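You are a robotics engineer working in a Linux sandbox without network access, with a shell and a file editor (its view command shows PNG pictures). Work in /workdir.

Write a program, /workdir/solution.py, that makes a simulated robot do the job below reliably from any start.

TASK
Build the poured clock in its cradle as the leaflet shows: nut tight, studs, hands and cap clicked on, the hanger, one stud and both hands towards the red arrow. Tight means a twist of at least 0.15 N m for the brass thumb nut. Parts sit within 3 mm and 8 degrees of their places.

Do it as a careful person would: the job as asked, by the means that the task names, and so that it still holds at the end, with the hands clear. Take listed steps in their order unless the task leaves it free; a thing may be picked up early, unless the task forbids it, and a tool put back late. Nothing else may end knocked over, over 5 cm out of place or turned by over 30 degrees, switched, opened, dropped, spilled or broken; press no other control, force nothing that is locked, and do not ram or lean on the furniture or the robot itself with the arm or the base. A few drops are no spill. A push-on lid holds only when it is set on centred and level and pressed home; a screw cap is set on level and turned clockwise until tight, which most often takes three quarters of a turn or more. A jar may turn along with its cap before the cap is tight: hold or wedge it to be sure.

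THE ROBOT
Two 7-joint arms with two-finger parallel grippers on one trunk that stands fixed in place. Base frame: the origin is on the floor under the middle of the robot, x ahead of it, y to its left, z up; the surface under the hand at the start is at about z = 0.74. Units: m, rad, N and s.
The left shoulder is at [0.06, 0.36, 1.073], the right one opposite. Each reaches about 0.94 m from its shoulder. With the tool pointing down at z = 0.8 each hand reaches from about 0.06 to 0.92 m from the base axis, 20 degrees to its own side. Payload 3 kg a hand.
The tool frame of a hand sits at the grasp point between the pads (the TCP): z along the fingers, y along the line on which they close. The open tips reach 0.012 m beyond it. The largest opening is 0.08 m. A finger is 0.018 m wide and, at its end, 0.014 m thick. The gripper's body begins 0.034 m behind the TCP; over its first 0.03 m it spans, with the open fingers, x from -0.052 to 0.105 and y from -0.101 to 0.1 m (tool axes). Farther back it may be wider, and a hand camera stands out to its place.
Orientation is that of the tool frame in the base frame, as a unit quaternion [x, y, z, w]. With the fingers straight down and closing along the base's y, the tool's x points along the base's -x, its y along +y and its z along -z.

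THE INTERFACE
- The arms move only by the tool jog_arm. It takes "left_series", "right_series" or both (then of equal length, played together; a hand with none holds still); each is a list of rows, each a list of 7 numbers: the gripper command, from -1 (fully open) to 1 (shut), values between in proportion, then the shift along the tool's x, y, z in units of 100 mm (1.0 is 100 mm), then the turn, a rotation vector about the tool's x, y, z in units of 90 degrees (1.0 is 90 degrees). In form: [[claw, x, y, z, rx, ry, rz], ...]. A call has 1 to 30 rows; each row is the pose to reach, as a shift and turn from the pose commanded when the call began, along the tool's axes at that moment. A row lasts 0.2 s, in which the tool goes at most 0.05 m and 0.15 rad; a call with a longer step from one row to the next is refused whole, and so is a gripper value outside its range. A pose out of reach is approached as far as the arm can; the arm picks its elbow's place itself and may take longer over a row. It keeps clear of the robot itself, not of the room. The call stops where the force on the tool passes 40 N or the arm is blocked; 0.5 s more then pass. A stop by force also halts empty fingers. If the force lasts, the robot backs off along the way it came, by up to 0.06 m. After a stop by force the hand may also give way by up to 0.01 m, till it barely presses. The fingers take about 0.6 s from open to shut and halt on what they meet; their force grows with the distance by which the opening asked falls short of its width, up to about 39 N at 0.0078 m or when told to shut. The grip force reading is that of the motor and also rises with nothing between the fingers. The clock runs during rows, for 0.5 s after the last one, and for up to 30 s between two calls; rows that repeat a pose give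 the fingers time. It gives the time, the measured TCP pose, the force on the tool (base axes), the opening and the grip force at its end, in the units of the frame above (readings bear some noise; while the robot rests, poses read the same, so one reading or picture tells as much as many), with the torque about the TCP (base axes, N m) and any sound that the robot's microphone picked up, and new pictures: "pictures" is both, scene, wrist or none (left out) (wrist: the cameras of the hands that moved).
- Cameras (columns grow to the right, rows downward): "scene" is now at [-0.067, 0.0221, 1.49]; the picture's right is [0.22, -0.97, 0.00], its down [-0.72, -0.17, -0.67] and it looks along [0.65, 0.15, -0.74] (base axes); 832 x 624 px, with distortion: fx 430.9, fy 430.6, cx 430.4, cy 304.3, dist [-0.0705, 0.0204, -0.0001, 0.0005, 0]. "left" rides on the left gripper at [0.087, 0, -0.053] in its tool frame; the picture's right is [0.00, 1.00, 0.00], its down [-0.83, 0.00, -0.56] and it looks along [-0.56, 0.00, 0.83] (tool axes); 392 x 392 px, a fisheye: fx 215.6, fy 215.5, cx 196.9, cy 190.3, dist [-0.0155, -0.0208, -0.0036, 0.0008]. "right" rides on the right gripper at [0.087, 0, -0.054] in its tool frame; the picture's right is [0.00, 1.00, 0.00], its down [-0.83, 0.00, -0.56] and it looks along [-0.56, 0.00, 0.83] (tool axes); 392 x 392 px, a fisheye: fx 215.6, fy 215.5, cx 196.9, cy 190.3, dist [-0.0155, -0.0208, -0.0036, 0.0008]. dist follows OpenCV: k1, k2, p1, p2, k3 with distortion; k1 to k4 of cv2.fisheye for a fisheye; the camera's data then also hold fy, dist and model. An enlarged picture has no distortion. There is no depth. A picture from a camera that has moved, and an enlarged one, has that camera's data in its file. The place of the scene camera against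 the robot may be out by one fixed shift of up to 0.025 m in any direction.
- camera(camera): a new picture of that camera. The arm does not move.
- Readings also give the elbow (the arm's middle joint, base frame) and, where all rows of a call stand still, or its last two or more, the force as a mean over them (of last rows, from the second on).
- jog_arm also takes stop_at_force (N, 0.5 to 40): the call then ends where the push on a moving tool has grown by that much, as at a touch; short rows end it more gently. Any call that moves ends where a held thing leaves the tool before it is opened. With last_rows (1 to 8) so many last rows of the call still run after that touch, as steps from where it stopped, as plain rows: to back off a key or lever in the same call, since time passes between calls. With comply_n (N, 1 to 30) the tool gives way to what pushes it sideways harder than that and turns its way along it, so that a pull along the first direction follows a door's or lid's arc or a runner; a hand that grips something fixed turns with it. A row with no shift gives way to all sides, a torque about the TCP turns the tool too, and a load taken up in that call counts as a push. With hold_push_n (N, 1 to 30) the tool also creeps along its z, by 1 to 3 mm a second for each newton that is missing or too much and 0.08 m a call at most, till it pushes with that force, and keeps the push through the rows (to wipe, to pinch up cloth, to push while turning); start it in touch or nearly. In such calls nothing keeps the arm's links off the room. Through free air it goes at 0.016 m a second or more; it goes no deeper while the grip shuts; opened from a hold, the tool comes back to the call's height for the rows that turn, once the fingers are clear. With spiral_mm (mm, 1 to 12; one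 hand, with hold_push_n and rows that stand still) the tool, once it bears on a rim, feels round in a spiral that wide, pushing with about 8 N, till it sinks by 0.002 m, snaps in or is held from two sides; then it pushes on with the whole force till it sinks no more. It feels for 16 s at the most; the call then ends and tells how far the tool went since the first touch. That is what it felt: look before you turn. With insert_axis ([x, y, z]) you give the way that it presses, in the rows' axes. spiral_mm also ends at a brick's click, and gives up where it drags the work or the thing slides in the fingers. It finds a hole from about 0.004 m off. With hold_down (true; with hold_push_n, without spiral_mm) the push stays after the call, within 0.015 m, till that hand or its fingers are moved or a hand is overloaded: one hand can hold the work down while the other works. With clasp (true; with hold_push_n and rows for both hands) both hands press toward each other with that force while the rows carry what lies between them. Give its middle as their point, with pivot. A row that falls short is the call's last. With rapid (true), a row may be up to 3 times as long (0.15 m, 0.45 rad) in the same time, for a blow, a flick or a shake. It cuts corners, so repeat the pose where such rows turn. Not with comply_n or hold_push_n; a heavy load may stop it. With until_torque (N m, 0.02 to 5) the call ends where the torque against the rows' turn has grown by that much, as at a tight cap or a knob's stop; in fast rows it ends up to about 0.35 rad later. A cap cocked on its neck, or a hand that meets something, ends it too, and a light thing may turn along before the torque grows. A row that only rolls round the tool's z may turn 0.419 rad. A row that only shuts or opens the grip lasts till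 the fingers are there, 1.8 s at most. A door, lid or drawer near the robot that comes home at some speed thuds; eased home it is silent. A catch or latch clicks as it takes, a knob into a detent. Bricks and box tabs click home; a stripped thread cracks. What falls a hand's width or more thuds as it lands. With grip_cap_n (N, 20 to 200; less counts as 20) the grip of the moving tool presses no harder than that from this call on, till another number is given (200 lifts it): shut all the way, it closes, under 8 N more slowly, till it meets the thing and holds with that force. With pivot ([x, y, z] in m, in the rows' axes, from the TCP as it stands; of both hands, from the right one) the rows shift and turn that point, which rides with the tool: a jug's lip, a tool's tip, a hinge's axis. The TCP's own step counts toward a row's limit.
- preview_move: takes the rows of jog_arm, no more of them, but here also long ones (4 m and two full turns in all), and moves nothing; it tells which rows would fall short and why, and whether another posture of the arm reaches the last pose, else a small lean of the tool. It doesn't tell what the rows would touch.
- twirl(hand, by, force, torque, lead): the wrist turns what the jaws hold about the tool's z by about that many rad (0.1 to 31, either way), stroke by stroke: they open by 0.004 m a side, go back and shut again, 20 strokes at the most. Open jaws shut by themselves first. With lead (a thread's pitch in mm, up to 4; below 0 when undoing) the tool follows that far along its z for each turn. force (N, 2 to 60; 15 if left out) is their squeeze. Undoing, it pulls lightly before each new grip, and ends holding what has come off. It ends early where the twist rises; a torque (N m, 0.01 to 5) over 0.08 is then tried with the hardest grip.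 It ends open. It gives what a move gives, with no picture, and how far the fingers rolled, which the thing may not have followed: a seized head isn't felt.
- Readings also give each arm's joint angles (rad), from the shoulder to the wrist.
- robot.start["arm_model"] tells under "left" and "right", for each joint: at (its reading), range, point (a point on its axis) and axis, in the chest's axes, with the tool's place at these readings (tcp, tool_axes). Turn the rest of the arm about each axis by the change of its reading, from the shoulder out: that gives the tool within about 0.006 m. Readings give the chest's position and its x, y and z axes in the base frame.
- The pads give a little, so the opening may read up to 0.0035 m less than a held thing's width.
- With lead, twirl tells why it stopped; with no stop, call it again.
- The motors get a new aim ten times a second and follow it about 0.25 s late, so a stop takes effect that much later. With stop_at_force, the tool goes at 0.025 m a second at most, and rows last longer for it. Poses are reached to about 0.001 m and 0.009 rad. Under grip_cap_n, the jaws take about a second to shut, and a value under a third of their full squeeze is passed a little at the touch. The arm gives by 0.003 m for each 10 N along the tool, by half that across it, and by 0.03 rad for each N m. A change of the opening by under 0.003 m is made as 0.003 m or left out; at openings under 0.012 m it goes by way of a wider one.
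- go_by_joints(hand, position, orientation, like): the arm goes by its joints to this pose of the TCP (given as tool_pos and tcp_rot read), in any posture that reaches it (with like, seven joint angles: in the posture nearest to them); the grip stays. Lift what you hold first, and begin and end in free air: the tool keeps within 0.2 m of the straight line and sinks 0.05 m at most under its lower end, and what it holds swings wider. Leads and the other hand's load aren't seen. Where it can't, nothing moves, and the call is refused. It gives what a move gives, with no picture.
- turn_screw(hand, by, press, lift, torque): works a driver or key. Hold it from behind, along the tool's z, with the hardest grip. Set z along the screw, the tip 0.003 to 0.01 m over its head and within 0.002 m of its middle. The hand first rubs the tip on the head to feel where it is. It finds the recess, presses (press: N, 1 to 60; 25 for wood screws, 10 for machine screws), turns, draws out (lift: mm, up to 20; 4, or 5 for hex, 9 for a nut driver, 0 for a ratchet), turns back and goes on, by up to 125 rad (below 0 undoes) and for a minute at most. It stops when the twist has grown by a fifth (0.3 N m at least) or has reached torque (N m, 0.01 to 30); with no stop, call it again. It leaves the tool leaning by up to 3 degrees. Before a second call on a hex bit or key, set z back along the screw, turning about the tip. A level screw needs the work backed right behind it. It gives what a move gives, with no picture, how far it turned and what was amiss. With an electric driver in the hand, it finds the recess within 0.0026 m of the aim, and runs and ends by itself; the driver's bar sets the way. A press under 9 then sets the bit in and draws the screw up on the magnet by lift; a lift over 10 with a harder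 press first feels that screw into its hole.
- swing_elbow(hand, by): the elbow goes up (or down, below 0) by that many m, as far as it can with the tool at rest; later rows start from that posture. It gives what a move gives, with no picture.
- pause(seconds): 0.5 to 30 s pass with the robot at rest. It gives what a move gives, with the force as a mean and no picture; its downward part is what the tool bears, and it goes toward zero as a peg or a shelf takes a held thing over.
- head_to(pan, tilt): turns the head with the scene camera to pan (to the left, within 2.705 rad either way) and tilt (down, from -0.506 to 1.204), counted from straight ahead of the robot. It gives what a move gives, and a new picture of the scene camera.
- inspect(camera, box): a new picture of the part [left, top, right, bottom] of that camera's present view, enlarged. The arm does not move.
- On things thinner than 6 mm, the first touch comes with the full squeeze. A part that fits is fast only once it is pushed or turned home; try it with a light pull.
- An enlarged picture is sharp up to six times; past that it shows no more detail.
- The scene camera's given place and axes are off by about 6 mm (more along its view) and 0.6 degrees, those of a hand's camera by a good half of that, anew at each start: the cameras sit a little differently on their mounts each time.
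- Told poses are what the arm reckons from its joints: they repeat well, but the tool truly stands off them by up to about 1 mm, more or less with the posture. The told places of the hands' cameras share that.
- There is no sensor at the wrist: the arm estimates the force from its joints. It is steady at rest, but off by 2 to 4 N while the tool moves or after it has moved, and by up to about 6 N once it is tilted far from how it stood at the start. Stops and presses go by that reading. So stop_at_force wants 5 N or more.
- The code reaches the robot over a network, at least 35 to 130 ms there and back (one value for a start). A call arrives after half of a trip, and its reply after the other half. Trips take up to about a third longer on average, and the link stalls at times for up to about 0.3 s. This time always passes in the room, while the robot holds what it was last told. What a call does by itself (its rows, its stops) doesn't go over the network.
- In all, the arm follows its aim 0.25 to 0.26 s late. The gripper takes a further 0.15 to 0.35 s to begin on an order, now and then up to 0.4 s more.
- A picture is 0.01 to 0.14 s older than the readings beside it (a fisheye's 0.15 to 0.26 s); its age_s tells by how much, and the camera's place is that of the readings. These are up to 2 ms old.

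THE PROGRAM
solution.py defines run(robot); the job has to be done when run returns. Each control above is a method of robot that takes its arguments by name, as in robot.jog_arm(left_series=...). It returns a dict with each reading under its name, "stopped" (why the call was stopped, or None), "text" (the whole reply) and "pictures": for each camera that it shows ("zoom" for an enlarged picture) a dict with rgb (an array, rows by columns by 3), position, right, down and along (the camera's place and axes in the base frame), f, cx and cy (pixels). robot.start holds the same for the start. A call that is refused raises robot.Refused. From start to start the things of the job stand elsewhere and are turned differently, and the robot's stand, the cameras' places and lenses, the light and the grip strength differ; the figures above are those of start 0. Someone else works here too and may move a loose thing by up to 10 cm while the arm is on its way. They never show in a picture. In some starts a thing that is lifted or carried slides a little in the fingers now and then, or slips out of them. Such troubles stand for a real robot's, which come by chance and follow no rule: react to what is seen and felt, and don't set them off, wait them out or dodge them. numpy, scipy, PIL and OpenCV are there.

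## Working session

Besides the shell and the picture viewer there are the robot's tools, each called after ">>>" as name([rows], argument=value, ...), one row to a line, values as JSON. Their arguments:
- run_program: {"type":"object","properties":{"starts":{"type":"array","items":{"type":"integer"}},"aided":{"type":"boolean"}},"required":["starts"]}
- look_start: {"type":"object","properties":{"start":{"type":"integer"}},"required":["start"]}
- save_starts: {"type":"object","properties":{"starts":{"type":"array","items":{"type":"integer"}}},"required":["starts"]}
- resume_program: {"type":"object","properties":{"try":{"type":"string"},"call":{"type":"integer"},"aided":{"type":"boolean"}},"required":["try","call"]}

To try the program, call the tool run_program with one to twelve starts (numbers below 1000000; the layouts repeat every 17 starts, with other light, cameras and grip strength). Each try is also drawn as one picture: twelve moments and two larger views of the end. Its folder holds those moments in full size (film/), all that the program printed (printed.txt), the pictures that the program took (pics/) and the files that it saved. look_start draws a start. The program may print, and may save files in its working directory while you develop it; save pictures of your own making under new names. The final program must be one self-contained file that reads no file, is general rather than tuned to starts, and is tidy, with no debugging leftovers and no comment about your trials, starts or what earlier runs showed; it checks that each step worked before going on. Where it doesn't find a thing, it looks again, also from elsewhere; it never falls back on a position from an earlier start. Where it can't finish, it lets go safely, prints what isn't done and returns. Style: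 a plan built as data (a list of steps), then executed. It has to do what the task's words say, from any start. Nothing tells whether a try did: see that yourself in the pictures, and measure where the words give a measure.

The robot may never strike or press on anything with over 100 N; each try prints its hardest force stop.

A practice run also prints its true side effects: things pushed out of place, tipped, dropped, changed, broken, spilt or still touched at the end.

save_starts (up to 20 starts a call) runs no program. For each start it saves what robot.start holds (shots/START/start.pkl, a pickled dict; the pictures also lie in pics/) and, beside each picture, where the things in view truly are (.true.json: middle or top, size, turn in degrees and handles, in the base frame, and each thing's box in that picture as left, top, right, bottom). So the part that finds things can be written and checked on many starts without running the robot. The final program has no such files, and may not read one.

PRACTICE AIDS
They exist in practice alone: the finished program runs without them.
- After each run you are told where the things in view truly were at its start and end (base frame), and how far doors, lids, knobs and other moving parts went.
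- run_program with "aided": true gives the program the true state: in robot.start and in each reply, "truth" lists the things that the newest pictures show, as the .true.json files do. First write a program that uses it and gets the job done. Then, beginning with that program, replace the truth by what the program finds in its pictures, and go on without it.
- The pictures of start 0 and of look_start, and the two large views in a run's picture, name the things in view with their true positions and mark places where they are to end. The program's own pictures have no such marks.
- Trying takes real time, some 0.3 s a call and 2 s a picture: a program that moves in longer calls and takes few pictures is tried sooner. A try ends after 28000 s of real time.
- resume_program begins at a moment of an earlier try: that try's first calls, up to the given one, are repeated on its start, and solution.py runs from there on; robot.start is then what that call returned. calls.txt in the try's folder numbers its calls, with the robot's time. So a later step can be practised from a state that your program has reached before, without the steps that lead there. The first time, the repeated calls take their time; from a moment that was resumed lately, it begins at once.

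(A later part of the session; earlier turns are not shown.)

```bash
cd /workdir; cat src/e_survey.py src/f_plan.py
```

```text
# ---------------------------------------------------------------- the bench from afar

BOARD = TABLE + 9 * MM
BENCH = np.dstack([*np.mgrid[270:1050, -660:700] * MM, np.full((780, 1360), BOARD)])  # a map with cells of 1 mm


def cells(points):
    """The rows and columns of the map for these points."""
    index = np.clip(np.rint((points[..., :2] - BENCH[0, 0, :2]) / MM), 0, np.array(BENCH.shape[:2]) - 1).astype(int)
    return index[..., 0], index[..., 1]


def opened(mask, size):
    return cv2.morphologyEx(mask.astype(np.uint8), cv2.MORPH_OPEN, np.ones((size, size), np.uint8)) > 0


def closed(mask, size):
    return ~opened(~mask, size)


def hulls(mask, least):
    """The convex hulls of those patches of a mask that cover at least this many cells."""
    contours, _ = cv2.findContours(mask.astype(np.uint8), cv2.RETR_EXTERNAL, cv2.CHAIN_APPROX_SIMPLE)
    filled = np.zeros(mask.shape, np.uint8)
    for contour in contours:
        if cv2.contourArea(contour) >= least:
            cv2.fillConvexPoly(filled, cv2.convexHull(contour), 1)
    return filled > 0


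def spots(mask, radius):
    """The middles of the patches of a mask that are about this large or larger, the fullest first."""
    smooth = cv2.blur(cv2.blur(mask.astype(np.float32), (radius * 3 // 2 | 1,) * 2), (radius * 3 // 2 | 1,) * 2)
    tops = (smooth > 0.55) & (smooth >= cv2.dilate(smooth, np.ones((3 * radius | 1,) * 2, np.uint8)) - 0.02)
    middles = np.rint(cv2.connectedComponentsWithStats(tops.astype(np.uint8))[3][1:]).astype(int)
    return [BENCH[row, column] for column, row in sorted(middles, key=lambda middle: -smooth[middle[1], middle[0]])]


def share(mask, points):
    return mask[cells(points)].mean()


class Terrain:
    """The height of whatever stands on each cell of the bench."""

    def __init__(self, heights, solids=()):
        self.heights, self.grown = heights.astype(np.float32), {}
        for solid in solids:
            outline = cv2.convexHull(np.int32(cells(solid)[::-1]).T)
            patch = cv2.fillConvexPoly(np.zeros_like(self.heights), outline, float(solid[:, 2].max()))
            self.heights = np.maximum(self.heights, patch)

    def clearance(self, points, margin):
        """How far the points stay above everything that is within the margin (mm) of them."""
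        if margin not in self.grown:
            self.grown[margin] = cv2.dilate(self.heights, np.ones((2 * margin + 1,) * 2, np.uint8))
        return (points[..., 2] - self.grown[margin][cells(points)]).min(-1)


class Survey:
    """Where things lie, roughly, from views that one camera took from one place."""

    def __init__(self, views):
        self.eye = views[0].camera.at
        rgb = np.fmax.reduce([view.sample(BENCH) for view in views])
        warmth = rgb[..., 0] / rgb[..., 2]
        tint = np.nanpercentile(warmth[::4, ::4], 25)
        grey = abs(warmth / tint - 1) < 0.05
        rgb /= np.median(rgb[grey][::16], axis=0)  # the table's own colour becomes 1
        white = (rgb.min(2) > 1.15) & (abs(warmth / tint - 1.17) < 0.12)
        leaflet = np.maximum.accumulate(hulls(closed(white, 7) & (BENCH[..., 0] > 0.7), 6000), axis=0)
        self.bench = hulls(opened(grey, 15), 20000) & ~leaflet
        r, g, b = cv2.split(np.where(self.bench[..., None], rgb, 1))
        red, gold = g < 0.45 * r, closed((b < 0.5 * g) & (r > 0.85 * g), 5)
        yellow = gold & (g > 0.85) & (b < 0.36 * g)
        brown = opened((b < 0.55 * r) & ~gold & ~red, 7)
        base, black = hulls(brown, 12000), hulls(opened(np.maximum(r, b) < 0.42, 15), 1500)
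        self.blue = hulls(closed(b > 1.2 * r, 5), 12000)
        self.boards = hulls(opened((b < 0.78 * r) & ~gold & ~red & ~base, 15), 6000)
        wood = self.boards | hulls(closed(brown | self.blue, 9), 12000)
        gold = closed(gold | (b < 0.65 * g) & (r > 0.85 * g) & ~wood, 5) & (self.blue | ~black)
        self.ground = TABLE + np.maximum(9 * MM * self.standing(self.boards, -9 * MM), 1.6 * MM * leaflet.cumsum(0))
        self.ground[self.standing(brown & self.boards, 10 * MM)] = BOARD + 10 * MM
        self.things = {kind: [] for kind in PARTS}
        for spot in spots(self.blue, 75):
            self.add("face", spot, TABLE + 42 * MM)
        for spot in spots(black & ~self.blue, 28):
            self.add("movement", spot)
        for spot in spots(red, 6):
            if not any(self.add_cradle(board, spot) for board in spots(base, 90)):
                self.add("cap", spot)
        for spot in spots(gold, 7):
            if share(yellow, drum(4, 0) + spot) < 0.5:
                large = share(gold, block(range(-12, 13), range(-12, 13), [0]) + spot) > 0.55
                self.add("nut" if large else "stud", spot)
        self.add_pointers("white hand", white)
        self.add_pointers("yellow hand", yellow)

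    def lifted(self, spot, height):
        """Where a thing is that shows at this spot of the map, if it is at this height."""
        return self.eye + (spot - self.eye) * (self.eye[2] - height) / (self.eye[2] - BOARD)

    def standing(self, mask, rise):
        """The footprint of slabs that show as this mask and reach this far up or down from the map."""
        return mask & mask[cells(self.eye + (BENCH - self.eye) / (1 - rise / (self.eye[2] - BOARD)))]

    def add(self, kind, spot, height=None, yaw=0.0):
        part = PARTS[kind]
        if height is None:
            above = part.foot + part.middle[2]
            on_board = self.boards[cells(self.lifted(spot, BOARD + above))]
            height = above + (TABLE + 52 * MM if self.blue[cells(spot)] else BOARD if on_board else TABLE)
        self.things[kind].append(flat(self.lifted(spot, height), yaw) @ Pose(-part.middle))

    def add_cradle(self, board, red):
        """Tells whether a red spot is the arrow on the cradle's board, and notes the cradle if so."""
        offset = (self.lifted(red, TABLE + 18 * MM) - self.lifted(board, TABLE + 9 * MM))[:2]
        is_arrow = abs(norm(offset) - 94 * MM) < 14 * MM
        if is_arrow:
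            self.add("cradle", red, TABLE + 18 * MM, bearing(offset))
        return is_arrow

    def add_pointers(self, kind, mask):
        """A hand is a round hub with one blade and nothing else of its colour round it."""
        blade, yaws = block(range(12, 36), [-1.5, 0, 1.5], [0]), np.arange(0, 360, 2) * DEG
        for spot in spots(closed(mask, 5) & self.bench, 8):
            fills = np.array([share(mask, flat(spot, yaw)(blade)) for yaw in yaws])
            if fills.max() > 0.6 and fills.mean() < 0.2:
                self.add(kind, spot, yaw=bearing(sum(fill ** 4 * level(yaw) for fill, yaw in zip(fills, yaws))))


class Head:
    """The head camera. Things that a hand has measured teach it where it really is."""

    DOUBT = np.r_[[16 * MM] * 3, [0.6 * DEG] * 3]
    HALVES = [block([270, 1000], sides, [TABLE / MM]) for sides in ((-20, 690), (-640, 70))]

    def __init__(self, rig):
        self.rig, self.lessons = rig, {}
        self.optics = rig.call("head_to", pan=0.0, tilt=0.8)["pictures"]["scene"]
        self.told = self.camera = View(self.optics).camera

    def look(self, points):
        view = self.rig.zoom("scene", self.optics, self.camera.inverse(points))
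        view.camera = self.camera
        return view

    def refresh(self):
        self.views = [self.look(half) for half in self.HALVES]
        self.survey = Survey(self.views)

    def learn(self, kind, seen, true):
        middle, spread = PARTS[kind].middle, 4 * MM if kind == "movement" else 1.5 * MM
        ray = self.camera.inverse(seen(middle))
        self.lessons[kind] = ray / norm(ray) / spread, true(middle)

        def misses(change):
            camera = nudged(self.told, change * self.DOUBT)
            return np.concatenate([change, *(np.cross(ray, camera.inverse(at)) for ray, at in self.lessons.values())])

        self.camera = nudged(self.told, least_squares(misses, np.zeros(6), loss="soft_l1", f_scale=2).x * self.DOUBT)
        for view in self.views:
            view.camera = self.camera
        self.survey = Survey(self.views)


# ---------------------------------------------------------------- choosing arm and grasp

GAP = 10 * MM  # by how much the fingers open wider than a part
Route = namedtuple("Route", "cost arm hold pick place")  # hold: the part in the tool's frame; then two tool poses


def spun(pose, count=24):
    return [pose @ flat((0, 0, 0), yaw) for yaw in np.arange(count) * 2 * np.pi / count]


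def alike(part, pose):
    """The poses in which a part is the same as in this one."""
    return [pose] if part.sides else spun(pose)


def holds(part, rot):
    """The places between the pads for a part that is turned like this, each with its cost."""
    line = np.linspace(-0.5, 0.5, 29)[:, None] * part.height * rot[:, 2]
    for middle in block(range(-8, 9, 2), [0], np.arange(4, 15)):
        x, _, z = (middle + line).T
        overlap = np.mean((abs(x) < 9 * MM) & (z > -6 * MM) & (z < TIP))
        hold = Pose(middle - rot @ part.middle, rot)
        lowest = hold.inverse(block([-9, 9], [0], [TIP / MM]))[:, 2].min()
        if overlap * part.height > 3 * MM and lowest >= part.keep_off:
            yield 4 * (1 - overlap) ** 2 + (middle[0] / (11 * MM)) ** 2, hold


def posture_cost(arm, tool):
    """Low for a tool that points down, within easy reach, with its camera towards the robot."""
    tilt, roll = np.arccos(np.clip(-tool.rot[2, 2], -1, 1)), abs(tool.rot[2, 1])
    if tilt > 73 * DEG or roll > 0.6:
        return np.inf
    twist = wrap(bearing(tool.rot[:, 1]) - 90 * DEG - bearing(tool.at - arm.shoulder))
    return arm.strain(tool) + (tilt / (32 * DEG)) ** 2 + (roll / 0.35) ** 2 + (twist / np.pi) ** 2


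def crowding_costs(terrain, tools, fingers):
    """For each tool pose: 0 with plenty of room round the fingers, infinite if the hand would touch something."""
    tips, body = (np.array([tool(points) for tool in tools]) for points in (fingers, BODY))
    room = {margin: terrain.clearance(tips, margin) / MM for margin in (0, 2, 5, 9)}
    costs = 4 * (room[2] < 0.5) + (room[5] < 0.5) + 0.3 * (room[9] < 0.5) + 0.3 * np.clip(2 - room[2], 0, 1.5)
    return np.where((room[0] < 0.5) | (terrain.clearance(body, 10) < 0), np.inf, costs)


def first_reached(arm, costs, tools):
    """The cheapest of these tool poses that the arm really reaches, with its cost."""
    for index in np.argsort(costs):
        if np.isfinite(costs[index]) and arm.reaches(tools[index]):
            return costs[index], tools[index]
    return np.inf, None


def best_pose(arms, terrain, tools, fingers):
    """The arm and the one of these tool poses that suit best. The pose is None if no arm gets to any."""
    crowding = crowding_costs(terrain, tools, fingers)
    choices = [(*first_reached(arm, crowding + [posture_cost(arm, tool) for tool in tools], tools), arm) for arm in arms]
    _, tool, arm = min(choices, key=lambda choice: choice[0])
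    return arm, tool


def plan_route(arms, terrain, part, starts, goals, leans):
    """The best way to take a part from one of the starts to one of the goals in one go, or None."""
    fingers, options = finger_points(part.width, part.width + GAP), []
    for arm, lean, side in product(arms, leans, spun(Pose(), part.sides or 1)):
        rot = attitude(0, lean).T @ side.rot
        grasp = Pose(TIP * UP, rot).inverse
        ends = [[(cost, pose) for pose in poses if np.isfinite(cost := posture_cost(arm, pose @ grasp))]
                for poses in (starts, goals)]
        if all(ends):
            least = sum(min(cost for cost, _ in end) for end in ends)
            options += [(least + cost, cost, arm, hold, ends) for cost, hold in holds(part, rot)]
    best = Route(np.inf, None, None, None, None)
    for least, hold_cost, arm, hold, ends in sorted(options, key=lambda option: option[0]):
        if least >= best.cost:
            break
        tools = [[pose @ hold.inverse for _, pose in end] for end in ends]
        costs = [crowding_costs(terrain, poses, fingers) + [cost for cost, _ in end] for poses, end in zip(tools, ends)]
        if hold_cost + costs[0].min() + costs[1].min() < best.cost:
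            (pick_cost, pick), (place_cost, place) = (first_reached(arm, *end) for end in zip(costs, tools))
            route = Route(hold_cost + pick_cost + place_cost, arm, hold, pick, place)
            best = min(best, route, key=lambda route: route.cost)
    return best if best.arm else None
```

```bash
cd /workdir; sed -n 1,400p src/g_job.py
```

```text
# ---------------------------------------------------------------- the job

POST_TOP, FACE_TOP, PIN_TIP = 46 * MM, 52 * MM, 77 * MM
ALL_LEANS = np.arange(-180, 180, 5) * DEG
NEAR_MISSES = sorted(block(range(-3, 4), range(-2, 3), [0]) * 1.1, key=lambda miss: norm(miss * [1, 1.3, 0]))[:19]
PLAY = 1.5 * DEG  # the movement turns this far in its nest when the nut is tightened
ATTEMPTS = 7

Step = namedtuple("Step", "text action seats")


class Seat:
    """A part's place in the clock, from sizes in mm above the table.

    Until it is fastened the part rests proud of it. It comes down by the lead from where it first meets the shaft
    or the hole, and stays higher by the miss if it is not in line. The camera aims by the landmark.
    """

    def __init__(self, kind, height, proud, lead, miss, landmark, radius=0.0, hour=0):
        self.kind, self.part = kind, PARTS[kind]
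        self.pose = flat((0, 0, 0), -hour * 30 * DEG) @ Pose([radius * MM, 0, height * MM])
        self.proud, self.lead, self.miss = MM * np.array([proud, lead, miss])
        self.landmark = placed(landmark, Pose(-height * MM * UP))


def rim_grasp(arm, contact, heading, slope, opening):
    """A tool whose fingers point along the heading and down the slope, the lower pad's rear edge at the contact."""
    side = np.sign(arm.shoulder[1])
    rot = turn(z=heading + side * 90 * DEG) @ turn(x=side * (slope - 90 * DEG)) @ DOWN
    return Pose(contact + rot @ [0, -side * opening / 2, 6 * MM], rot)


def lever_path(arm, underside, heading):
    """Tool poses and openings that slide under the rim of the face, lever it up, and then lift it pinched."""
    ahead, pivot = level(heading), underside + 55 * MM * level(heading)

    def at(lift, slope, opening):
        return rim_grasp(arm, pivot + 0.13 * (np.sin(lift) * UP - np.cos(lift) * ahead), heading, slope, opening)

    under = [(at(0, 39 * DEG, WIDEST) + (-3 * MM * UP - back * ahead), WIDEST) for back in np.linspace(0.04, 0, 11)]
    lever = [(at(8 * DEG * share, (39 + 2 * share) * DEG, opening), opening)
             for share, opening in np.linspace((0, WIDEST), (1, 0.021), 13)]
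    pinched = [(at(lift, slope, (6 * MM + 18 * MM * np.sin(slope - lift)) / np.cos(slope - lift)), 0.0)
               for lift, slope in np.linspace((8, 41), (23, 23), 13)[1:] * DEG]
    return under, lever, pinched


def laying_path(arm, start, underside, heading):
    """Tool poses and openings that let the face down from the pinch onto its support, and draw back."""
    ahead = level(heading)
    first = start([0, np.sign(arm.shoulder[1]) * 3 * MM, -6 * MM])
    last = np.r_[first[:2], underside - 4 * MM] - 4 * MM * ahead
    path = []
    for share in np.linspace(0, 1, 21)[1:]:
        opening, slope = min(WIDEST, 0.008 + 0.094 * share), (18 + 20 * max(0, share - 0.4) / 0.6) * DEG
        tool = rim_grasp(arm, first + (last - first) * share, heading, slope, opening)
        lowest = underside - 34 * MM + 0.1 * np.cos(slope) - 0.043 * np.sin(slope)
        path.append((tool + max(0, lowest - tool.at[2]) * UP, opening))
    return path + [(path[-1][0] + -back * ahead, WIDEST) for back in np.linspace(0, 0.04, 9)[1:]]


class Job:
    """What is known of the bench and the clock, and the skills that the steps are made of."""

    def __init__(self, robot):
        self.rig = Rig(robot)
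        self.arms = self.rig.arms
        self.head = self.clock = self.stand = None
        self.terrain = Terrain(np.full(BENCH.shape[:2], TABLE + PIN_TIP))
        self.skew, self.attempt = 0.0, 0  # the skew is the turn of the face against the arrow
        self.fitted, self.begun = [], None  # the seats that are done, and the one whose part is on its way in
        self.tried, self.setbacks = [], 0  # where parts were sought in vain, and how often the held one has failed

    # ------------------------------------------------------------ knowing where things are

    def get_ready(self):
        for arm in self.arms:
            arm.park(self.terrain, WIDEST)
            arm.calibrate()
        self.head = Head(self.rig)
        self.survey_bench()

    def park(self, keep=None):
        for arm in self.arms:
            if arm is not keep and norm(arm.aim.at - arm.parking.at) > 0.02:
                arm.park(self.terrain)

    def has(self, kind):
        return any(seat.kind == kind for seat in self.fitted)

    def target(self, seat):
        return self.clock @ flat((0, 0, 0), self.skew if seat.kind == "stud" else 0) @ seat.pose

    def survey_bench(self):
        """Looks over the bench with the arms out of the way, and measures the cradle anew if it has moved."""
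        for _ in range(4):
            self.park()
            self.head.refresh()
            self.map_bench()
            kind = "face" if self.has("face") else "cradle"
            seen = self.head.survey.things[kind][:1]
            if self.clock and seen and self.is_where_it_was(kind, seen[0]):
                return
            self.measure_clock(kind, seen)
        raise Trouble("the cradle does not stay in one place")

    def is_where_it_was(self, kind, seen):
        middle, known = PARTS[kind].middle, self.clock + (POST_TOP * UP if kind == "face" else 0)
        turned = kind == "cradle" and abs(wrap(seen.yaw - known.yaw)) > 5 * DEG
        return off_ray(self.head.camera.at, seen(middle), known(middle)) < 5 * MM and not turned

    def measure_clock(self, kind, seen):
        rough = (seen or self.search_bench(kind))[0]
        if kind == "cradle":
            self.clock = None
            found = self.measure(kind, rough, 20)
        else:
            shape, rough = BASE + placed(PARTS["face"].shape, Pose(POST_TOP * UP)), flat([*rough.at[:2], TABLE])
            views = self.examine(rough(drum(150, 18)), 20)
            found = likeliest(views, shape, [guess(pose, (10, 10, 2), (0.1, 0.1, 5)) for pose in spun(rough)])
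            if found.support < 0.6:
                raise Trouble("the cradle is not to be made out")
        self.clock = flat(found.pose.at, found.pose.yaw)
        if seen:
            self.head.learn(kind, seen[0], self.clock + (POST_TOP * UP if kind == "face" else 0))

    def loose(self, survey, kind):
        """The things of a kind that a survey shows apart from the clock, the nearest first."""
        if self.has(kind) and kind != "stud":
            return []
        taken = [self.clock(PARTS["cradle"].middle)] if self.clock and kind == "cap" else []
        if kind in ("stud", "nut"):
            taken = [self.target(seat)([0, 0, 30 * MM if seat.kind == "movement" else 4 * MM]) for seat in self.fitted]
        things = [pose for pose in survey.things[kind]
                  if all(off_ray(survey.eye, pose(PARTS[kind].middle), point) > 16 * MM for point in taken)]
        return sorted(things, key=lambda pose: norm(pose.at[:2]))

    def map_bench(self, without=None):
        """Makes the terrain from the survey and the clock, leaving out the thing that is about to be taken."""
        survey, solids = self.head.survey, []
        for kind, part in PARTS.items():
            things = self.loose(survey, kind)
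            if kind == "cradle" and self.clock:
                things, solids = [self.clock], [self.clock(solid) for solid in NEST]
            if without and without[0] == kind:
                things = [pose for pose in things if off_ray(survey.eye, pose.at, without[1].at) > part.width / 2 + 8 * MM]
            things += [self.target(seat) for seat in self.fitted if seat.kind == kind]
            solids += [pose(solid) for pose in things for _, solid in part.shape]
        if self.stand:
            solids.append(self.stand(drum(52, 0)))
        self.terrain = Terrain(survey.ground, solids)

    def stations(self, arm, point, height):
        """Two poses from which the hand's camera has a point in view, from other sides at each attempt."""
        azimuth = bearing(point - arm.shoulder)
        heading = azimuth + (0, 50, -50)[self.attempt % 3] * DEG
        poses = []
        for offset in np.array([(0.06, -0.03, height + 0.03), (0, 0.03, height)]):
            for back, rise in sorted(product(np.arange(0, 0.3, 0.01), (0, 0.02, 0.04, 0.07)), key=sum):
                place = flat(point, heading)(offset) + rise * UP + back * (0.15 * UP - level(azimuth))
                lean = np.clip(4 * (back - offset[0]), 0, 20 * DEG)
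                pose = Pose(place, turn(*level(azimuth - 90 * DEG) * lean) @ attitude(heading))
                if arm.stretch(pose) < FULL_STRETCH - 0.01 and arm.clear(pose, self.terrain):
                    break
            poses.append(pose)
        return poses

    def nearest_arm(self, point):
        return min((arm for arm in self.arms if not arm.load), key=lambda arm: norm(point - arm.shoulder))

    def examine(self, points, margin, arm=None):
        """Two views of these points by a hand's camera."""
        middle = (points.min(0) + points.max(0)) / 2
        arm = arm or self.nearest_arm(middle)
        self.park(keep=arm)
        views = []
        for pose in self.stations(arm, middle, 0.04 + 0.35 * np.ptp(points, axis=0).max()):
            arm.travel(pose, self.terrain, WIDEST)
            views.append(arm.look(points, margin))
        return views

    def measure(self, kind, rough, doubt, arm=None):
        views = self.examine(rough(points_of(PARTS[kind].shape)), 2.2 * doubt + 4, arm)
        found = identify(kind, views, rough, doubt)
        if found.support < 0.6:
            raise Trouble(f"the {kind} is not where it was seen")
        return found

    def search_bench(self, kind):
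        """Looks for a kind of thing with the hands' cameras, from places all over the bench."""
        for distance, side in product((0.55, 0.72), (-0.2, 0.2, -0.45, 0.45)):
            spot = np.array([distance, side, TABLE])
            arm = self.nearest_arm(spot)
            self.park(keep=arm)
            arm.travel(arm.drawn_in(Pose(spot + 0.2 * UP, attitude(bearing(spot - arm.shoulder)))), self.terrain, WIDEST)
            things = self.loose(Survey([arm.look(spot[None], 250)]), kind)
            if things:
                return things
        raise Trouble(f"no {kind} is to be found")

    def failures_at(self, pose):
        return sum(norm(pose.at - spot) < 15 * MM for spot in self.tried)

    def find(self, kind):
        """Measures a loose thing of this kind and takes it off the terrain."""
        self.survey_bench()
        seen = self.loose(self.head.survey, kind)
        rough = min(seen or self.search_bench(kind), key=self.failures_at)
        doubt = 10 if self.failures_at(rough) else 7
        self.tried.append(rough.at)
        found = self.measure(kind, rough, doubt)
        if seen:
            self.head.learn(kind, rough, found.pose)
        self.map_bench(without=(kind, found.pose))
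        return found

    # ------------------------------------------------------------ taking and placing

    def free_spot(self):
        """A bare place on the table that both arms reach."""
        candidates = sorted(block(range(400, 520, 10), range(-200, 201, 20), [TABLE / MM]),
                            key=lambda spot: norm(spot[:2] - [0.46, 0]))
        for margin, spot in product((100, 60, 35), candidates):
            if self.terrain.clearance(spot[None], margin) > -MM:
                return spot
        raise Trouble("there is no free place on the table")

    def stopovers(self, part):
        """The poses in which a part may be put down on the way: upright ones, and ones on its side."""
        spot = self.free_spot()
        upright = spun(Pose(spot - points_of(part.shape)[:, 2].min() * UP))
        lying = [pose @ Pose(rot=turn(y=90 * DEG) @ turn(z=half)) @ Pose(-part.middle)
                 for pose in spun(Pose(spot + part.width / 2 * UP)) for half in (0, np.pi)]
        return upright, lying if part.rolls else []

    def detours(self, part, start, goals):
        """Sets of poses on the table that take a part nearer to the goals, the most useful first."""
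        upright, lying = self.stopovers(part)
        middle = Pose(upright[0](part.middle))
        if start.tilt < 60 * DEG:
            yield upright
        onward = plan_route(self.arms, self.terrain, part, lying, goals, ALL_LEANS)
        if onward:
            pose = onward.pick @ onward.hold
            yield [pose @ Pose(part.middle, turn(y=tip * DEG) @ turn(z=half)) @ Pose(-part.middle) + 2 * MM * UP
                   for tip in (0, 15, -15) for half in (0, np.pi)]
        yield [pose @ Pose(rot=start.rot) @ Pose(-part.middle) for pose in spun(middle)]

    def rests(self, seat):
        return alike(seat.part, self.target(seat) + seat.proud * UP)

    def take(self, seats, found):
        """Takes a part so that it can go into one of the seats, by way of the table if need be. Returns the arm."""
        kind, part = seats[0].kind, seats[0].part
        for _ in range(4):
            found = found or self.find(kind)
            start = self.grounded(part, found.pose)

            def first_route(choices, leans=ALL_LEANS):
                routes = (plan_route(self.arms, self.terrain, part, alike(part, start), goals, leans) for goals in choices)
                return next(filter(None, routes), None)

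            direct = first_route(map(self.rests, seats), [0.0] if kind == "nut" else ALL_LEANS)
            route = direct or first_route(self.detours(part, start, sum(map(self.rests, seats), [])))
            if not route:
                raise Trouble(f"there is no way to take the {kind}")
            self.pick(kind, found, start, route)
            if direct:
                return route.arm
            self.put_down(route.arm, route.place @ route.hold)
            found = None
        raise Trouble(f"the {kind} does not come within reach of its place")

    def grounded(self, part, pose):
        """The pose with its height set right against the terrain, if it is only a little off."""
        gap = self.terrain.clearance(pose(points_of(part.shape)), 0)
        return pose + (-gap if abs(gap) < 2 * MM else 0) * UP

    def sight(self, arm, hover, shape, estimate, opening=None):
        """Locates a thing under a tool pose, first with the hand turned aside, and ends in that pose.

        A camera tells best what is to its left and right, so the thing's height is left open in each view.
        """
        pivot = Pose(estimate.pose.at)
        turned = [pivot @ flat(12 * MM * UP, yaw * DEG) @ pivot.inverse @ hover for yaw in (80, -80, 55, -55, 30, -30)]
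        crowding = crowding_costs(self.terrain, turned, finger_points(0, opening or arm.reading("grip_width")))
        aside = (pose for pose, cost in zip(turned, crowding) if cost + arm.strain(pose) < 3 and arm.reaches(pose))
        from_above = hover.rot[2, 0] > np.sin(40 * DEG)
        for pose in [*islice(aside, 0 if from_above else 1), hover]:
            arm.travel(pose, self.terrain, opening)
            held = placed(PARTS[arm.load].shape, arm.pose @ arm.hold) if arm.load else []
            view = arm.look(points_of(held + placed(shape, estimate.pose)), 8)
            if arm.load:
                self.check_load(arm, view)
                view.blank([arm.pose(solid) for solid in arm.carried()])
            estimate = observe(view, shape, widened(estimate, (0.1, 0.1, 0.8)))
            if estimate.support < 0.4:
                return None
        return estimate.pose

    def pick(self, kind, found, start, route):
        arm, part = route.arm, PARTS[kind]
        self.park(keep=arm)
        seen = self.sight(arm, route.pick + 0.025 * UP, part.shape, widened(found, 1.5), min(WIDEST, part.width + 2 * GAP))
        if not seen:
            raise Trouble(f"the {kind} has moved")
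        tool = route.pick + (seen.at - start.at)
        arm.grip(part.width + GAP)
        if arm.lower(tool) > 2 * MM:
            raise Trouble(f"something is in the way at the {kind}")
        if abs(arm.grip(0) + MM - part.width) > 2.5 * MM:
            raise Trouble(f"the fingers do not close on the {kind}")
        place = arm.pose.inverse(tool(route.hold.at))
        arm.load, arm.hold = kind, Pose(place * [1, 0, 1], route.hold.rot)
        self.tried, self.setbacks = [], 0
        arm.rise(0.03)
        self.check_load(arm)

    def check_load(self, arm, view=None):
        """Makes sure that the part is still between the fingers, and sees in a view how it sits there."""
        part = PARTS[arm.load]
        if abs(arm.reading("grip_width") + MM - min(part.width, 6 * MM if arm.load == "face" else 1)) > 2.5 * MM:
            raise Trouble(f"the {arm.load} is not properly between the fingers")
        if not view:
            return
        view.camera, camera = arm.lens, view.camera
        swivel = 2 if part.sides == 2 else 0.3
        seen = observe(view, part.shape, guess(arm.hold, (0.1, 0.3, 1), (0.3, 2.5, swivel)))
        if seen.support < 0.6:
            slid = observe(view, part.shape, guess(arm.hold, (2, 0.3, 3), (0.3, 7.5, 3 * swivel)))
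            seen = slid if slid.support > max(0.55, seen.support + 0.15) else seen
        if seen.support < 0.35:
            raise Trouble(f"the {arm.load} has shifted in the fingers")
        view.camera, arm.hold = camera, seen.pose

    def let_go(self, arm):
        arm.move(arm.aim, min(WIDEST, arm.reading("grip_width") + GAP), rest=3, touching=True)
        arm.load = None
        arm.rise(0.03)

    def put_down(self, arm, goal):
        arm.travel(goal @ arm.hold.inverse + 0.015 * UP, self.terrain)
        self.check_load(arm, arm.look(arm.pose(arm.hold(points_of(PARTS[arm.load].shape))), 8))
        arm.lower(goal @ arm.hold.inverse)
        self.let_go(arm)

    def insert(self, arm, seats):
        """Puts the held part into the first of the seats that it gets to. Returns its final pose there."""
        fingers = finger_points(seats[0].part.width, seats[0].part.width + GAP)
        for seat in seats:
            tools = [rest @ arm.hold.inverse + 2 * MM * UP for rest in self.rests(seat)]
            _, tool = best_pose([arm], self.terrain, tools, fingers)
            if tool:
                break
        else:
            raise Trouble(f"the {arm.load} cannot be put in as it is held")
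        frame, goal = self.target(seat), tool @ arm.hold + -2 * MM * UP
        hover = tool + ((seat.lead + 4 * MM) * UP - 22 * MM * tool.rot[:, 2] * [1, 1, 0])
        mark = self.sight(arm, hover, seat.landmark, guess(frame, (2.5, 2.5, 0.5), (0.1, 0.1, 1.5)))
        if not mark:
            raise Trouble(f"the place of the {seat.kind} is not where it was")
        mark = flat([*mark.at[:2], frame.at[2]], mark.yaw if seat.kind == "movement" else frame.yaw)
        tool = mark @ frame.inverse @ goal @ arm.hold.inverse
        self.begun = seat
        for offset in NEAR_MISSES:
            aimed = tool + turn(z=bearing(tool.rot[:, 1]) - 90 * DEG) @ offset
            arm.move(aimed + (seat.lead + 2 * MM) * UP, step=4 * MM)
            if arm.lower(aimed + -1.5 * MM * UP, slow=seat.lead + 3.5 * MM) - 1.5 * MM < seat.miss / 2:
                return mark
            arm.rise(4 * MM)
            self.check_load(arm)
        raise Trouble(f"the {seat.kind} does not go into its place")

    def seat_part(self, *seats):
        """Sees to it that a part rests in a seat, the farthest one if it can. Returns the arm and the final pose."""
        seats = sorted(seats, key=lambda seat: -self.target(seat).at[0])
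        arm, found = next((arm for arm in self.arms if arm.load), None), None
        if arm or self.begun:
            self.survey_bench()
        if self.begun and not arm:
            target = self.target(self.begun)
            with suppress(Trouble):
                found = self.measure(self.begun.kind, target + self.begun.proud * UP, 3)
                if self.is_seated(self.begun, found.pose, target):
                    return self.nearest_arm(target.at), Pose([*found.pose.at[:2], target.at[2]], target.rot)
                self.map_bench(without=(self.begun.kind, found.pose))
        self.begun = None
        arm = arm or self.take(seats, found)
        return arm, self.insert(arm, seats)

    def is_seated(self, seat, pose, target):
        offset = target.inverse @ pose
        return (norm(offset.at[:2]) < 4.5 * MM and -2.5 * MM < offset.at[2] < seat.proud + 2 * MM
                and offset.tilt < 7 * DEG and (not seat.part.sides or abs(offset.yaw) < 5 * DEG))

    def glance(self, arm, seat, target):
        """Checks from where the hand is that a part is in its seat, and returns its pose."""
        part = seat.part
```

```bash
cd /workdir; sed -n 400,720p src/g_job.py
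```

```text
        part = seat.part
        shape = [(None, solid) for _, solid in seat.landmark if solid[:, 2].max() > part.height + 2 * MM]
        turns = (0.5, 0.5, 4 if part.sides else 0.1)
        view = arm.look(target(points_of(part.shape)), 8)
        seen = observe(view, part.shape + shape, guess(target + seat.proud / 2 * UP, (1.5, 1.5, 1), turns))
        if seen.support < 0.45 or not self.is_seated(seat, seen.pose, target):
            raise Trouble(f"the {seat.kind} is not in its place")
        return seen.pose

    # ------------------------------------------------------------ the movement

    def fit_movement(self, seat):
        arm, _ = self.seat_part(seat)
        if arm.load:
            self.let_go(arm)
        found = self.measure(seat.kind, self.target(seat), 3, arm)
        if not self.is_seated(seat, found.pose, self.target(seat)) or found.pose.tilt > 2.5 * DEG:
            raise Trouble("the movement is not down in the nest with its hanger to the arrow")
        self.clock = flat([*found.pose.at[:2], self.clock.at[2]], self.clock.yaw)

    # ------------------------------------------------------------ the face

    def best_heading(self, arm, path_for, allowed=lambda heading: True):
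        """The heading of the fingers for which a path round the face is clear and easiest."""
        side = np.sign(arm.shoulder[1])
        for change in sorted(range(-50, 51, 5), key=abs):
            heading = side * (change - 70) * DEG
            if allowed(heading):
                path = path_for(heading)[::3]
                room = min(self.terrain.clearance(tool(BODY), 5) for tool, _ in path)
                if room > -2 * MM and all(arm.reaches(tool) for tool, _ in path[::3]):
                    return heading
        raise Trouble("there is no way to handle the face")

    def lift_face(self, arm, face):
        heading = self.best_heading(arm, lambda heading: sum(lever_path(arm, face.at, heading), []))
        under, lever, pinched = lever_path(arm, face.at, heading)
        self.park(keep=arm)
        terrain = Terrain(self.terrain.heights, [face(points_of(PARTS["face"].shape))])
        arm.travel(under[0][0], terrain, WIDEST)
        seen = observe(self.head.look(face(drum(110, 0))), PARTS["face"].shape, guess(face, (3, 3, 0.1), 0.1))
        if seen.support < 0.4 or norm(seen.pose.at - face.at) > 4 * MM:
            raise Trouble("the face has moved")
        arm.follow(*zip(*under), stop_at_force=8)
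        arm.follow(*zip(*lever), touching=True)
        arm.grip(0, touching=True)
        arm.follow(*zip(*pinched), touching=True)
        across = np.sign(arm.shoulder[1]) * 90 * DEG
        arm.load, arm.hold = "face", Pose([0, 0, 69 * MM], turn(x=across)) @ Pose(-PARTS["face"].middle)
        arm.move(arm.aim + 0.05 * UP, step=0.01)
        self.check_load(arm)

    def lay_face(self, arm, underside, heading, lead):
        """Lets the pinched face down with its underside to this point. With a lead, it first threads the shaft."""
        rot = rim_grasp(arm, underside, heading, 18 * DEG, 0).rot

        def tool(height):
            return Pose(underside + height * UP - rot @ arm.hold(PARTS["face"].middle), rot)

        arm.travel(tool(lead + 12 * MM), self.terrain)
        for _ in range(2):
            self.check_load(arm)
            held = arm.pose @ arm.hold
            view = self.head.look(held(drum(110, 0)))
            doubt = np.kron(np.eye(2), arm.pose.rot)
            first = guess(Pose(), (4, 0.3, 4), (2, 0.5, 2))
            seen = observe(view, PARTS["face"].shape, Estimate(held, doubt @ first.cov @ doubt.T, 0))
            if seen.support < 0.4:
                raise Trouble("the face has shifted in the fingers")
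            arm.hold = arm.pose.inverse @ seen.pose
            arm.move(tool(lead + 12 * MM), step=0.01)
        if lead > 25 * MM:
            view = self.head.look(self.clock(points_of(BASE)))
            view.blank([arm.pose(solid) for solid in arm.carried() + [BODY]])
            seen = observe(view, BASE, guess(self.clock, (3, 3, 0.1), (0.1, 0.1, 1)))
            if seen.support < 0.3 or norm(seen.pose.at - self.clock.at) > 5 * MM:
                raise Trouble("the cradle has moved")
        for offset in NEAR_MISSES:
            goal = tool(25 * MM) + 2 * offset
            arm.move(goal + (lead - 17 * MM) * UP, step=0.01)
            if arm.lower(goal, slow=lead - 17 * MM) < 3 * MM:
                break
            arm.rise(5 * MM)
        else:
            raise Trouble("the face does not go over the shaft")
        arm.load = None
        arm.follow(*zip(*laying_path(arm, goal, underside[2], heading)), touching=True)
        arm.move(arm.aim + (0.08 * UP - 0.02 * level(heading)), step=0.02)

    def fit_face(self, seat):
        if not self.begun:
            face = self.find("face").pose
            arm, self.stand = self.nearest_arm(face.at), flat(face.at)
            self.map_bench(without=("face", face))
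            underside = self.target(seat).at

            def path_for(heading):
                start = rim_grasp(arm, underside + 48 * MM * UP - 72 * MM * level(heading), heading, 18 * DEG, 6 * MM)
                return laying_path(arm, start, underside[2], heading)

            heading = self.best_heading(arm, path_for,
                                        lambda heading: abs(wrap(heading - self.clock.yaw, 90 * DEG)) < 25 * DEG)
            self.lift_face(arm, self.stand)
            self.lay_face(arm, underside, heading, seat.lead)
            self.begun = seat
        self.map_bench()
        found = self.measure("face", self.target(seat), 3)
        if not self.is_seated(seat, found.pose, self.target(seat)) or found.pose.tilt > 2 * DEG:
            raise Trouble("the face does not lie flat round the shaft")

    def read_skew(self, arm):
        face = self.clock + POST_TOP * UP
        views = self.examine(face(points_of(PARTS["face"].shape)), 8, arm)
        found = likeliest(views, PARTS["face"].shape, [guess(face, 2, 0.1)])
        if found.support < 0.6:
            raise Trouble("the face is not where it was")
        self.skew = wrap(hole_bearing(views, found.pose) - self.clock.yaw, 90 * DEG)
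        return found.pose

    def align_face(self, arm):
        """Turns the loose face with both fingertips until a stud hole is towards the arrow."""
        for _ in range(6):
            face = self.read_skew(arm)
            if abs(self.skew - PLAY) < 1.5 * DEG:
                return
            swing = 1.5 * (PLAY - self.skew)
            touch = Pose(face.at + (6 * MM + TIP) * UP, attitude(bearing(face.at - arm.shoulder) - swing / 2))
            arm.travel(touch + 0.025 * UP, self.terrain, 0.07)
            arm.lower(touch + -3 * MM * UP, slow=7 * MM)
            start = arm.pose + -1.5 * MM * UP
            arm.follow([start] + arm.line(start, Pose(start.at, turn(z=swing) @ start.rot), 8 * MM), touching=True)
            arm.rise(0.03)
        raise Trouble("the face does not turn")

    # ------------------------------------------------------------ the nut

    def locate_nut(self, arm):
        """The pose of the nut on the shaft, by its top: its side mirrors the face."""
        shape = NUT_TOP + shaft_above(66)
        first = guess(self.clock + 2 * MM * UP, (2, 2, 2), 0.05)
        found = likeliest(self.examine(first.pose(points_of(shape)), 12, arm), shape, [first])
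        if found.support < 0.5:
            raise Trouble("the nut is not on the shaft")
        return found.pose + FACE_TOP * UP

    def screw(self, arm, torques, way=1):
        """Gives the nut a turn, clockwise or back, for each of the torques. Tells whether it came tight twice."""
        if arm.load:
            middle = arm.pose(arm.hold.at)
        else:
            middle = self.locate_nut(arm).at
            tool = Pose(middle + (TIP + 0.025) * UP, attitude(bearing(middle - arm.shoulder)))
            arm.travel(tool, self.terrain, PARTS["nut"].width + GAP)
        stops = 0
        for torque in torques:
            if not arm.load:
                place = Pose([*middle[:2], self.clock.at[2] + FACE_TOP + TIP + 2 * MM], attitude(arm.aim.yaw + np.pi))
                if arm.lower(place) > 2 * MM:
                    raise Trouble("something is in the way at the nut")
            grip = {"force": 60, "torque": torque} if torque else {"force": 20 if way > 0 else 60}
            reply = self.rig.call("twirl", hand=arm.side, by=way * 6.3, lead=way * 0.75, **grip)
            arm.take_measured()
            arm.load, arm.opening = None, arm.reading("grip_width")
            stops = stops + 1 if reply["stopped"] and (not stops or reply["fingers rolled"] < 1) else 0
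            if stops == 2:
                break
        self.let_go(arm)
        return stops == 2

    def fit_nut(self, seat):
        """Runs the nut most of the way down, sets the face straight, and tightens the nut."""
        arm, _ = self.seat_part(seat)
        if arm.load:
            self.screw(arm, [None] * 4)
        else:
            self.screw(arm, [None], way=-1)
        self.align_face(arm)
        if not self.screw(arm, [0.25] * 7 + [0.2] * 3):
            raise Trouble("the nut does not come tight")
        if self.locate_nut(arm).at[2] > self.target(seat).at[2] + 2 * MM:
            raise Trouble("the nut is not down on the face")
        self.read_skew(arm)
        if abs(self.skew) > 4 * DEG:
            raise Trouble("the face has turned away from the arrow")

    # ------------------------------------------------------------ studs, hands and cap

    def pressing_poses(self, seat, target):
        """Tool poses that put a fingertip on a part, and the opening for them.

        The clock would tip under a push on a stud alone, so the other finger bears on the face beyond the shaft.
        """
        top = target.at + (seat.proud + seat.part.height) * UP
        if seat.kind != "stud":
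            opening, across = (0.0 if seat.kind == "cap" else 0.01), 0.0
            frames = spun(Pose(top))
        else:
            opening, across = WIDEST, 47 * MM
            frames = [flat(top, target.yaw) @ Pose(rot=turn(y=-3 * DEG) @ turn(z=side * 90 * DEG)) for side in (1, -1)]
        poses = []
        for frame, lean in product(frames, (0, 10, -10, 20, -20)):
            rot = frame.rot @ attitude(0, lean * DEG)
            contact = [8 * MM * np.sign(lean), across * np.sign(rot[:, 1] @ target.rot[:, 0]), TIP]
            poses.append(Pose(top - rot @ contact, rot))
        return poses, opening

    def press(self, arm, touch, stride):
        """Pushes straight down, harder with each stride, until the part snaps or the arm's limit is reached."""
        rest_force, snaps = arm.force, self.rig.snaps
        if arm.lower(touch + -3 * MM * UP, slow=7 * MM) > 6 * MM:
            raise Trouble("the part stands too high")
        push = arm.aim
        while self.rig.snaps == snaps and push.at[2] > touch.at[2] - 0.035:
            push += np.r_[0.12 * MM * (arm.force - rest_force)[:2], -stride]
            if arm.move(push, touching=True)["stopped"]:
                break
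        arm.rise(0.03)

    def click_on(self, *seats):
        snaps = self.rig.snaps
        arm, target = self.seat_part(*seats)
        if arm.load:
            self.let_go(arm)
        poses, opening = self.pressing_poses(self.begun, target)
        arm, touch = best_pose(self.arms, self.terrain, poses, finger_points(opening, opening) - [0, 0, 0.01])
        if not touch:
            raise Trouble(f"no finger gets onto the {self.begun.kind}")
        self.park(keep=arm)
        for stride in (2.5 * MM, 6 * MM):
            arm.travel(touch + 0.03 * UP, self.terrain, max(opening, 0.03))
            seen = self.glance(arm, self.begun, target)
            if self.rig.snaps == snaps:
                arm.grip(opening)
                self.press(arm, touch + (seen.at - target.at) * [1, 1, 0], stride)
            if self.rig.snaps > snaps:
                return
        raise Trouble(f"the {self.begun.kind} does not click")

    # ------------------------------------------------------------ getting out of trouble

    def set_aside(self, arm):
        """Puts down what a hand holds, in the pose that is easiest."""
        if arm.load == "face":
            self.lay_face(arm, self.stand.at, np.sign(arm.shoulder[1]) * -70 * DEG, 25 * MM)
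            return
        upright, lying = self.stopovers(PARTS[arm.load])
        tools = [goal @ arm.hold.inverse for goal in upright + lying]
        tool = min(tools, key=lambda tool: posture_cost(arm, tool))
        arm.travel(tool + 0.02 * UP, self.terrain)
        arm.lower(tool + -MM * UP, slow=0.02)
        self.let_go(arm)

    def recover(self, for_good=False):
        """Takes the hands out of the way. A held part gets a second chance and is then put down."""
        for arm in self.arms:
            if arm.load and arm.reading("grip_width") < 2 * MM:
                arm.load = None
            if arm.load:
                arm.rise(0.03)
                self.setbacks += 1
                if for_good or self.setbacks > 1 or arm.load == "face":
                    self.set_aside(arm)
            elif arm.aim.at[2] < TABLE + 0.1:
                self.let_go(arm)
        self.park()

    def carry_out(self, step):
        """Tells whether a step could be done, in several attempts if need be."""
        self.begun = None
        for self.attempt in range(ATTEMPTS):
            try:
                if self.attempt:
                    self.recover()
                step.action(self, *(seat for seat in step.seats if seat not in self.fitted))
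            except Trouble as trouble:
                print(f"{step.text}: {trouble}")
            else:
                self.fitted += [self.begun] if self.begun else []
                return True
        return False


def shaft_above(height):
    return [(cue, drum(radius, max(low, height), high)) for cue, radius, low, high
            in (("brass", 3.95, 52, 60.7), (None, 2.6, 61, 67.5), ("brass", 1.4, 67.5, 76.8)) if high > height]


NUT_TOP = [("brass", drum(11.1, 61))]
YELLOW_ON = placed(PARTS["yellow hand"].shape, Pose(63.2 * MM * UP))
WHITE_ON = placed(PARTS["white hand"].shape, Pose(69 * MM * UP))
STUD_HOLES = [Seat("stud", 52, 1.3, 4.2, 4.2, [("hole", drum(2.5, 52))], HOLE_CIRCLE, hour) for hour in (12, 3, 6, 9)]

PLAN = [
    Step("look over the bench", Job.get_ready, []),
    Step("movement into the nest, hanger to the arrow", Job.fit_movement, [Seat("movement", 30, 0, 9, 6, POSTS)]),
    Step("face over the shaft", Job.fit_face, [Seat("face", 46, 0, 34, 0, [])]),
    Step("nut tight, a stud hole to the arrow", Job.fit_nut, [Seat("nut", 52, 5.2, 20, 4, shaft_above(52))]),
    *(Step(f"{nth} stud clicked in", Job.click_on, STUD_HOLES) for nth in ("first", "second", "third", "fourth")),
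    Step("yellow hand clicked on, to the arrow", Job.click_on,
         [Seat("yellow hand", 63.2, 1.5, 12.5, 4, NUT_TOP + shaft_above(61))]),
    Step("white hand clicked on, to the arrow", Job.click_on,
         [Seat("white hand", 69, 1.5, 6.5, 6, NUT_TOP + YELLOW_ON + shaft_above(67.2))]),
    Step("cap clicked on", Job.click_on, [Seat("cap", 73, 1.5, 3.5, 2.6, WHITE_ON + shaft_above(73))]),
]


def run(robot):
    job = Job(robot)
    for index, step in enumerate(PLAN):
        if not job.carry_out(step):
            print("Not done: " + "; ".join(step.text for step in PLAN[index:]))
            break
    else:
        print("The clock is built.")
    with suppress(Trouble):
        job.recover(for_good=True)
```

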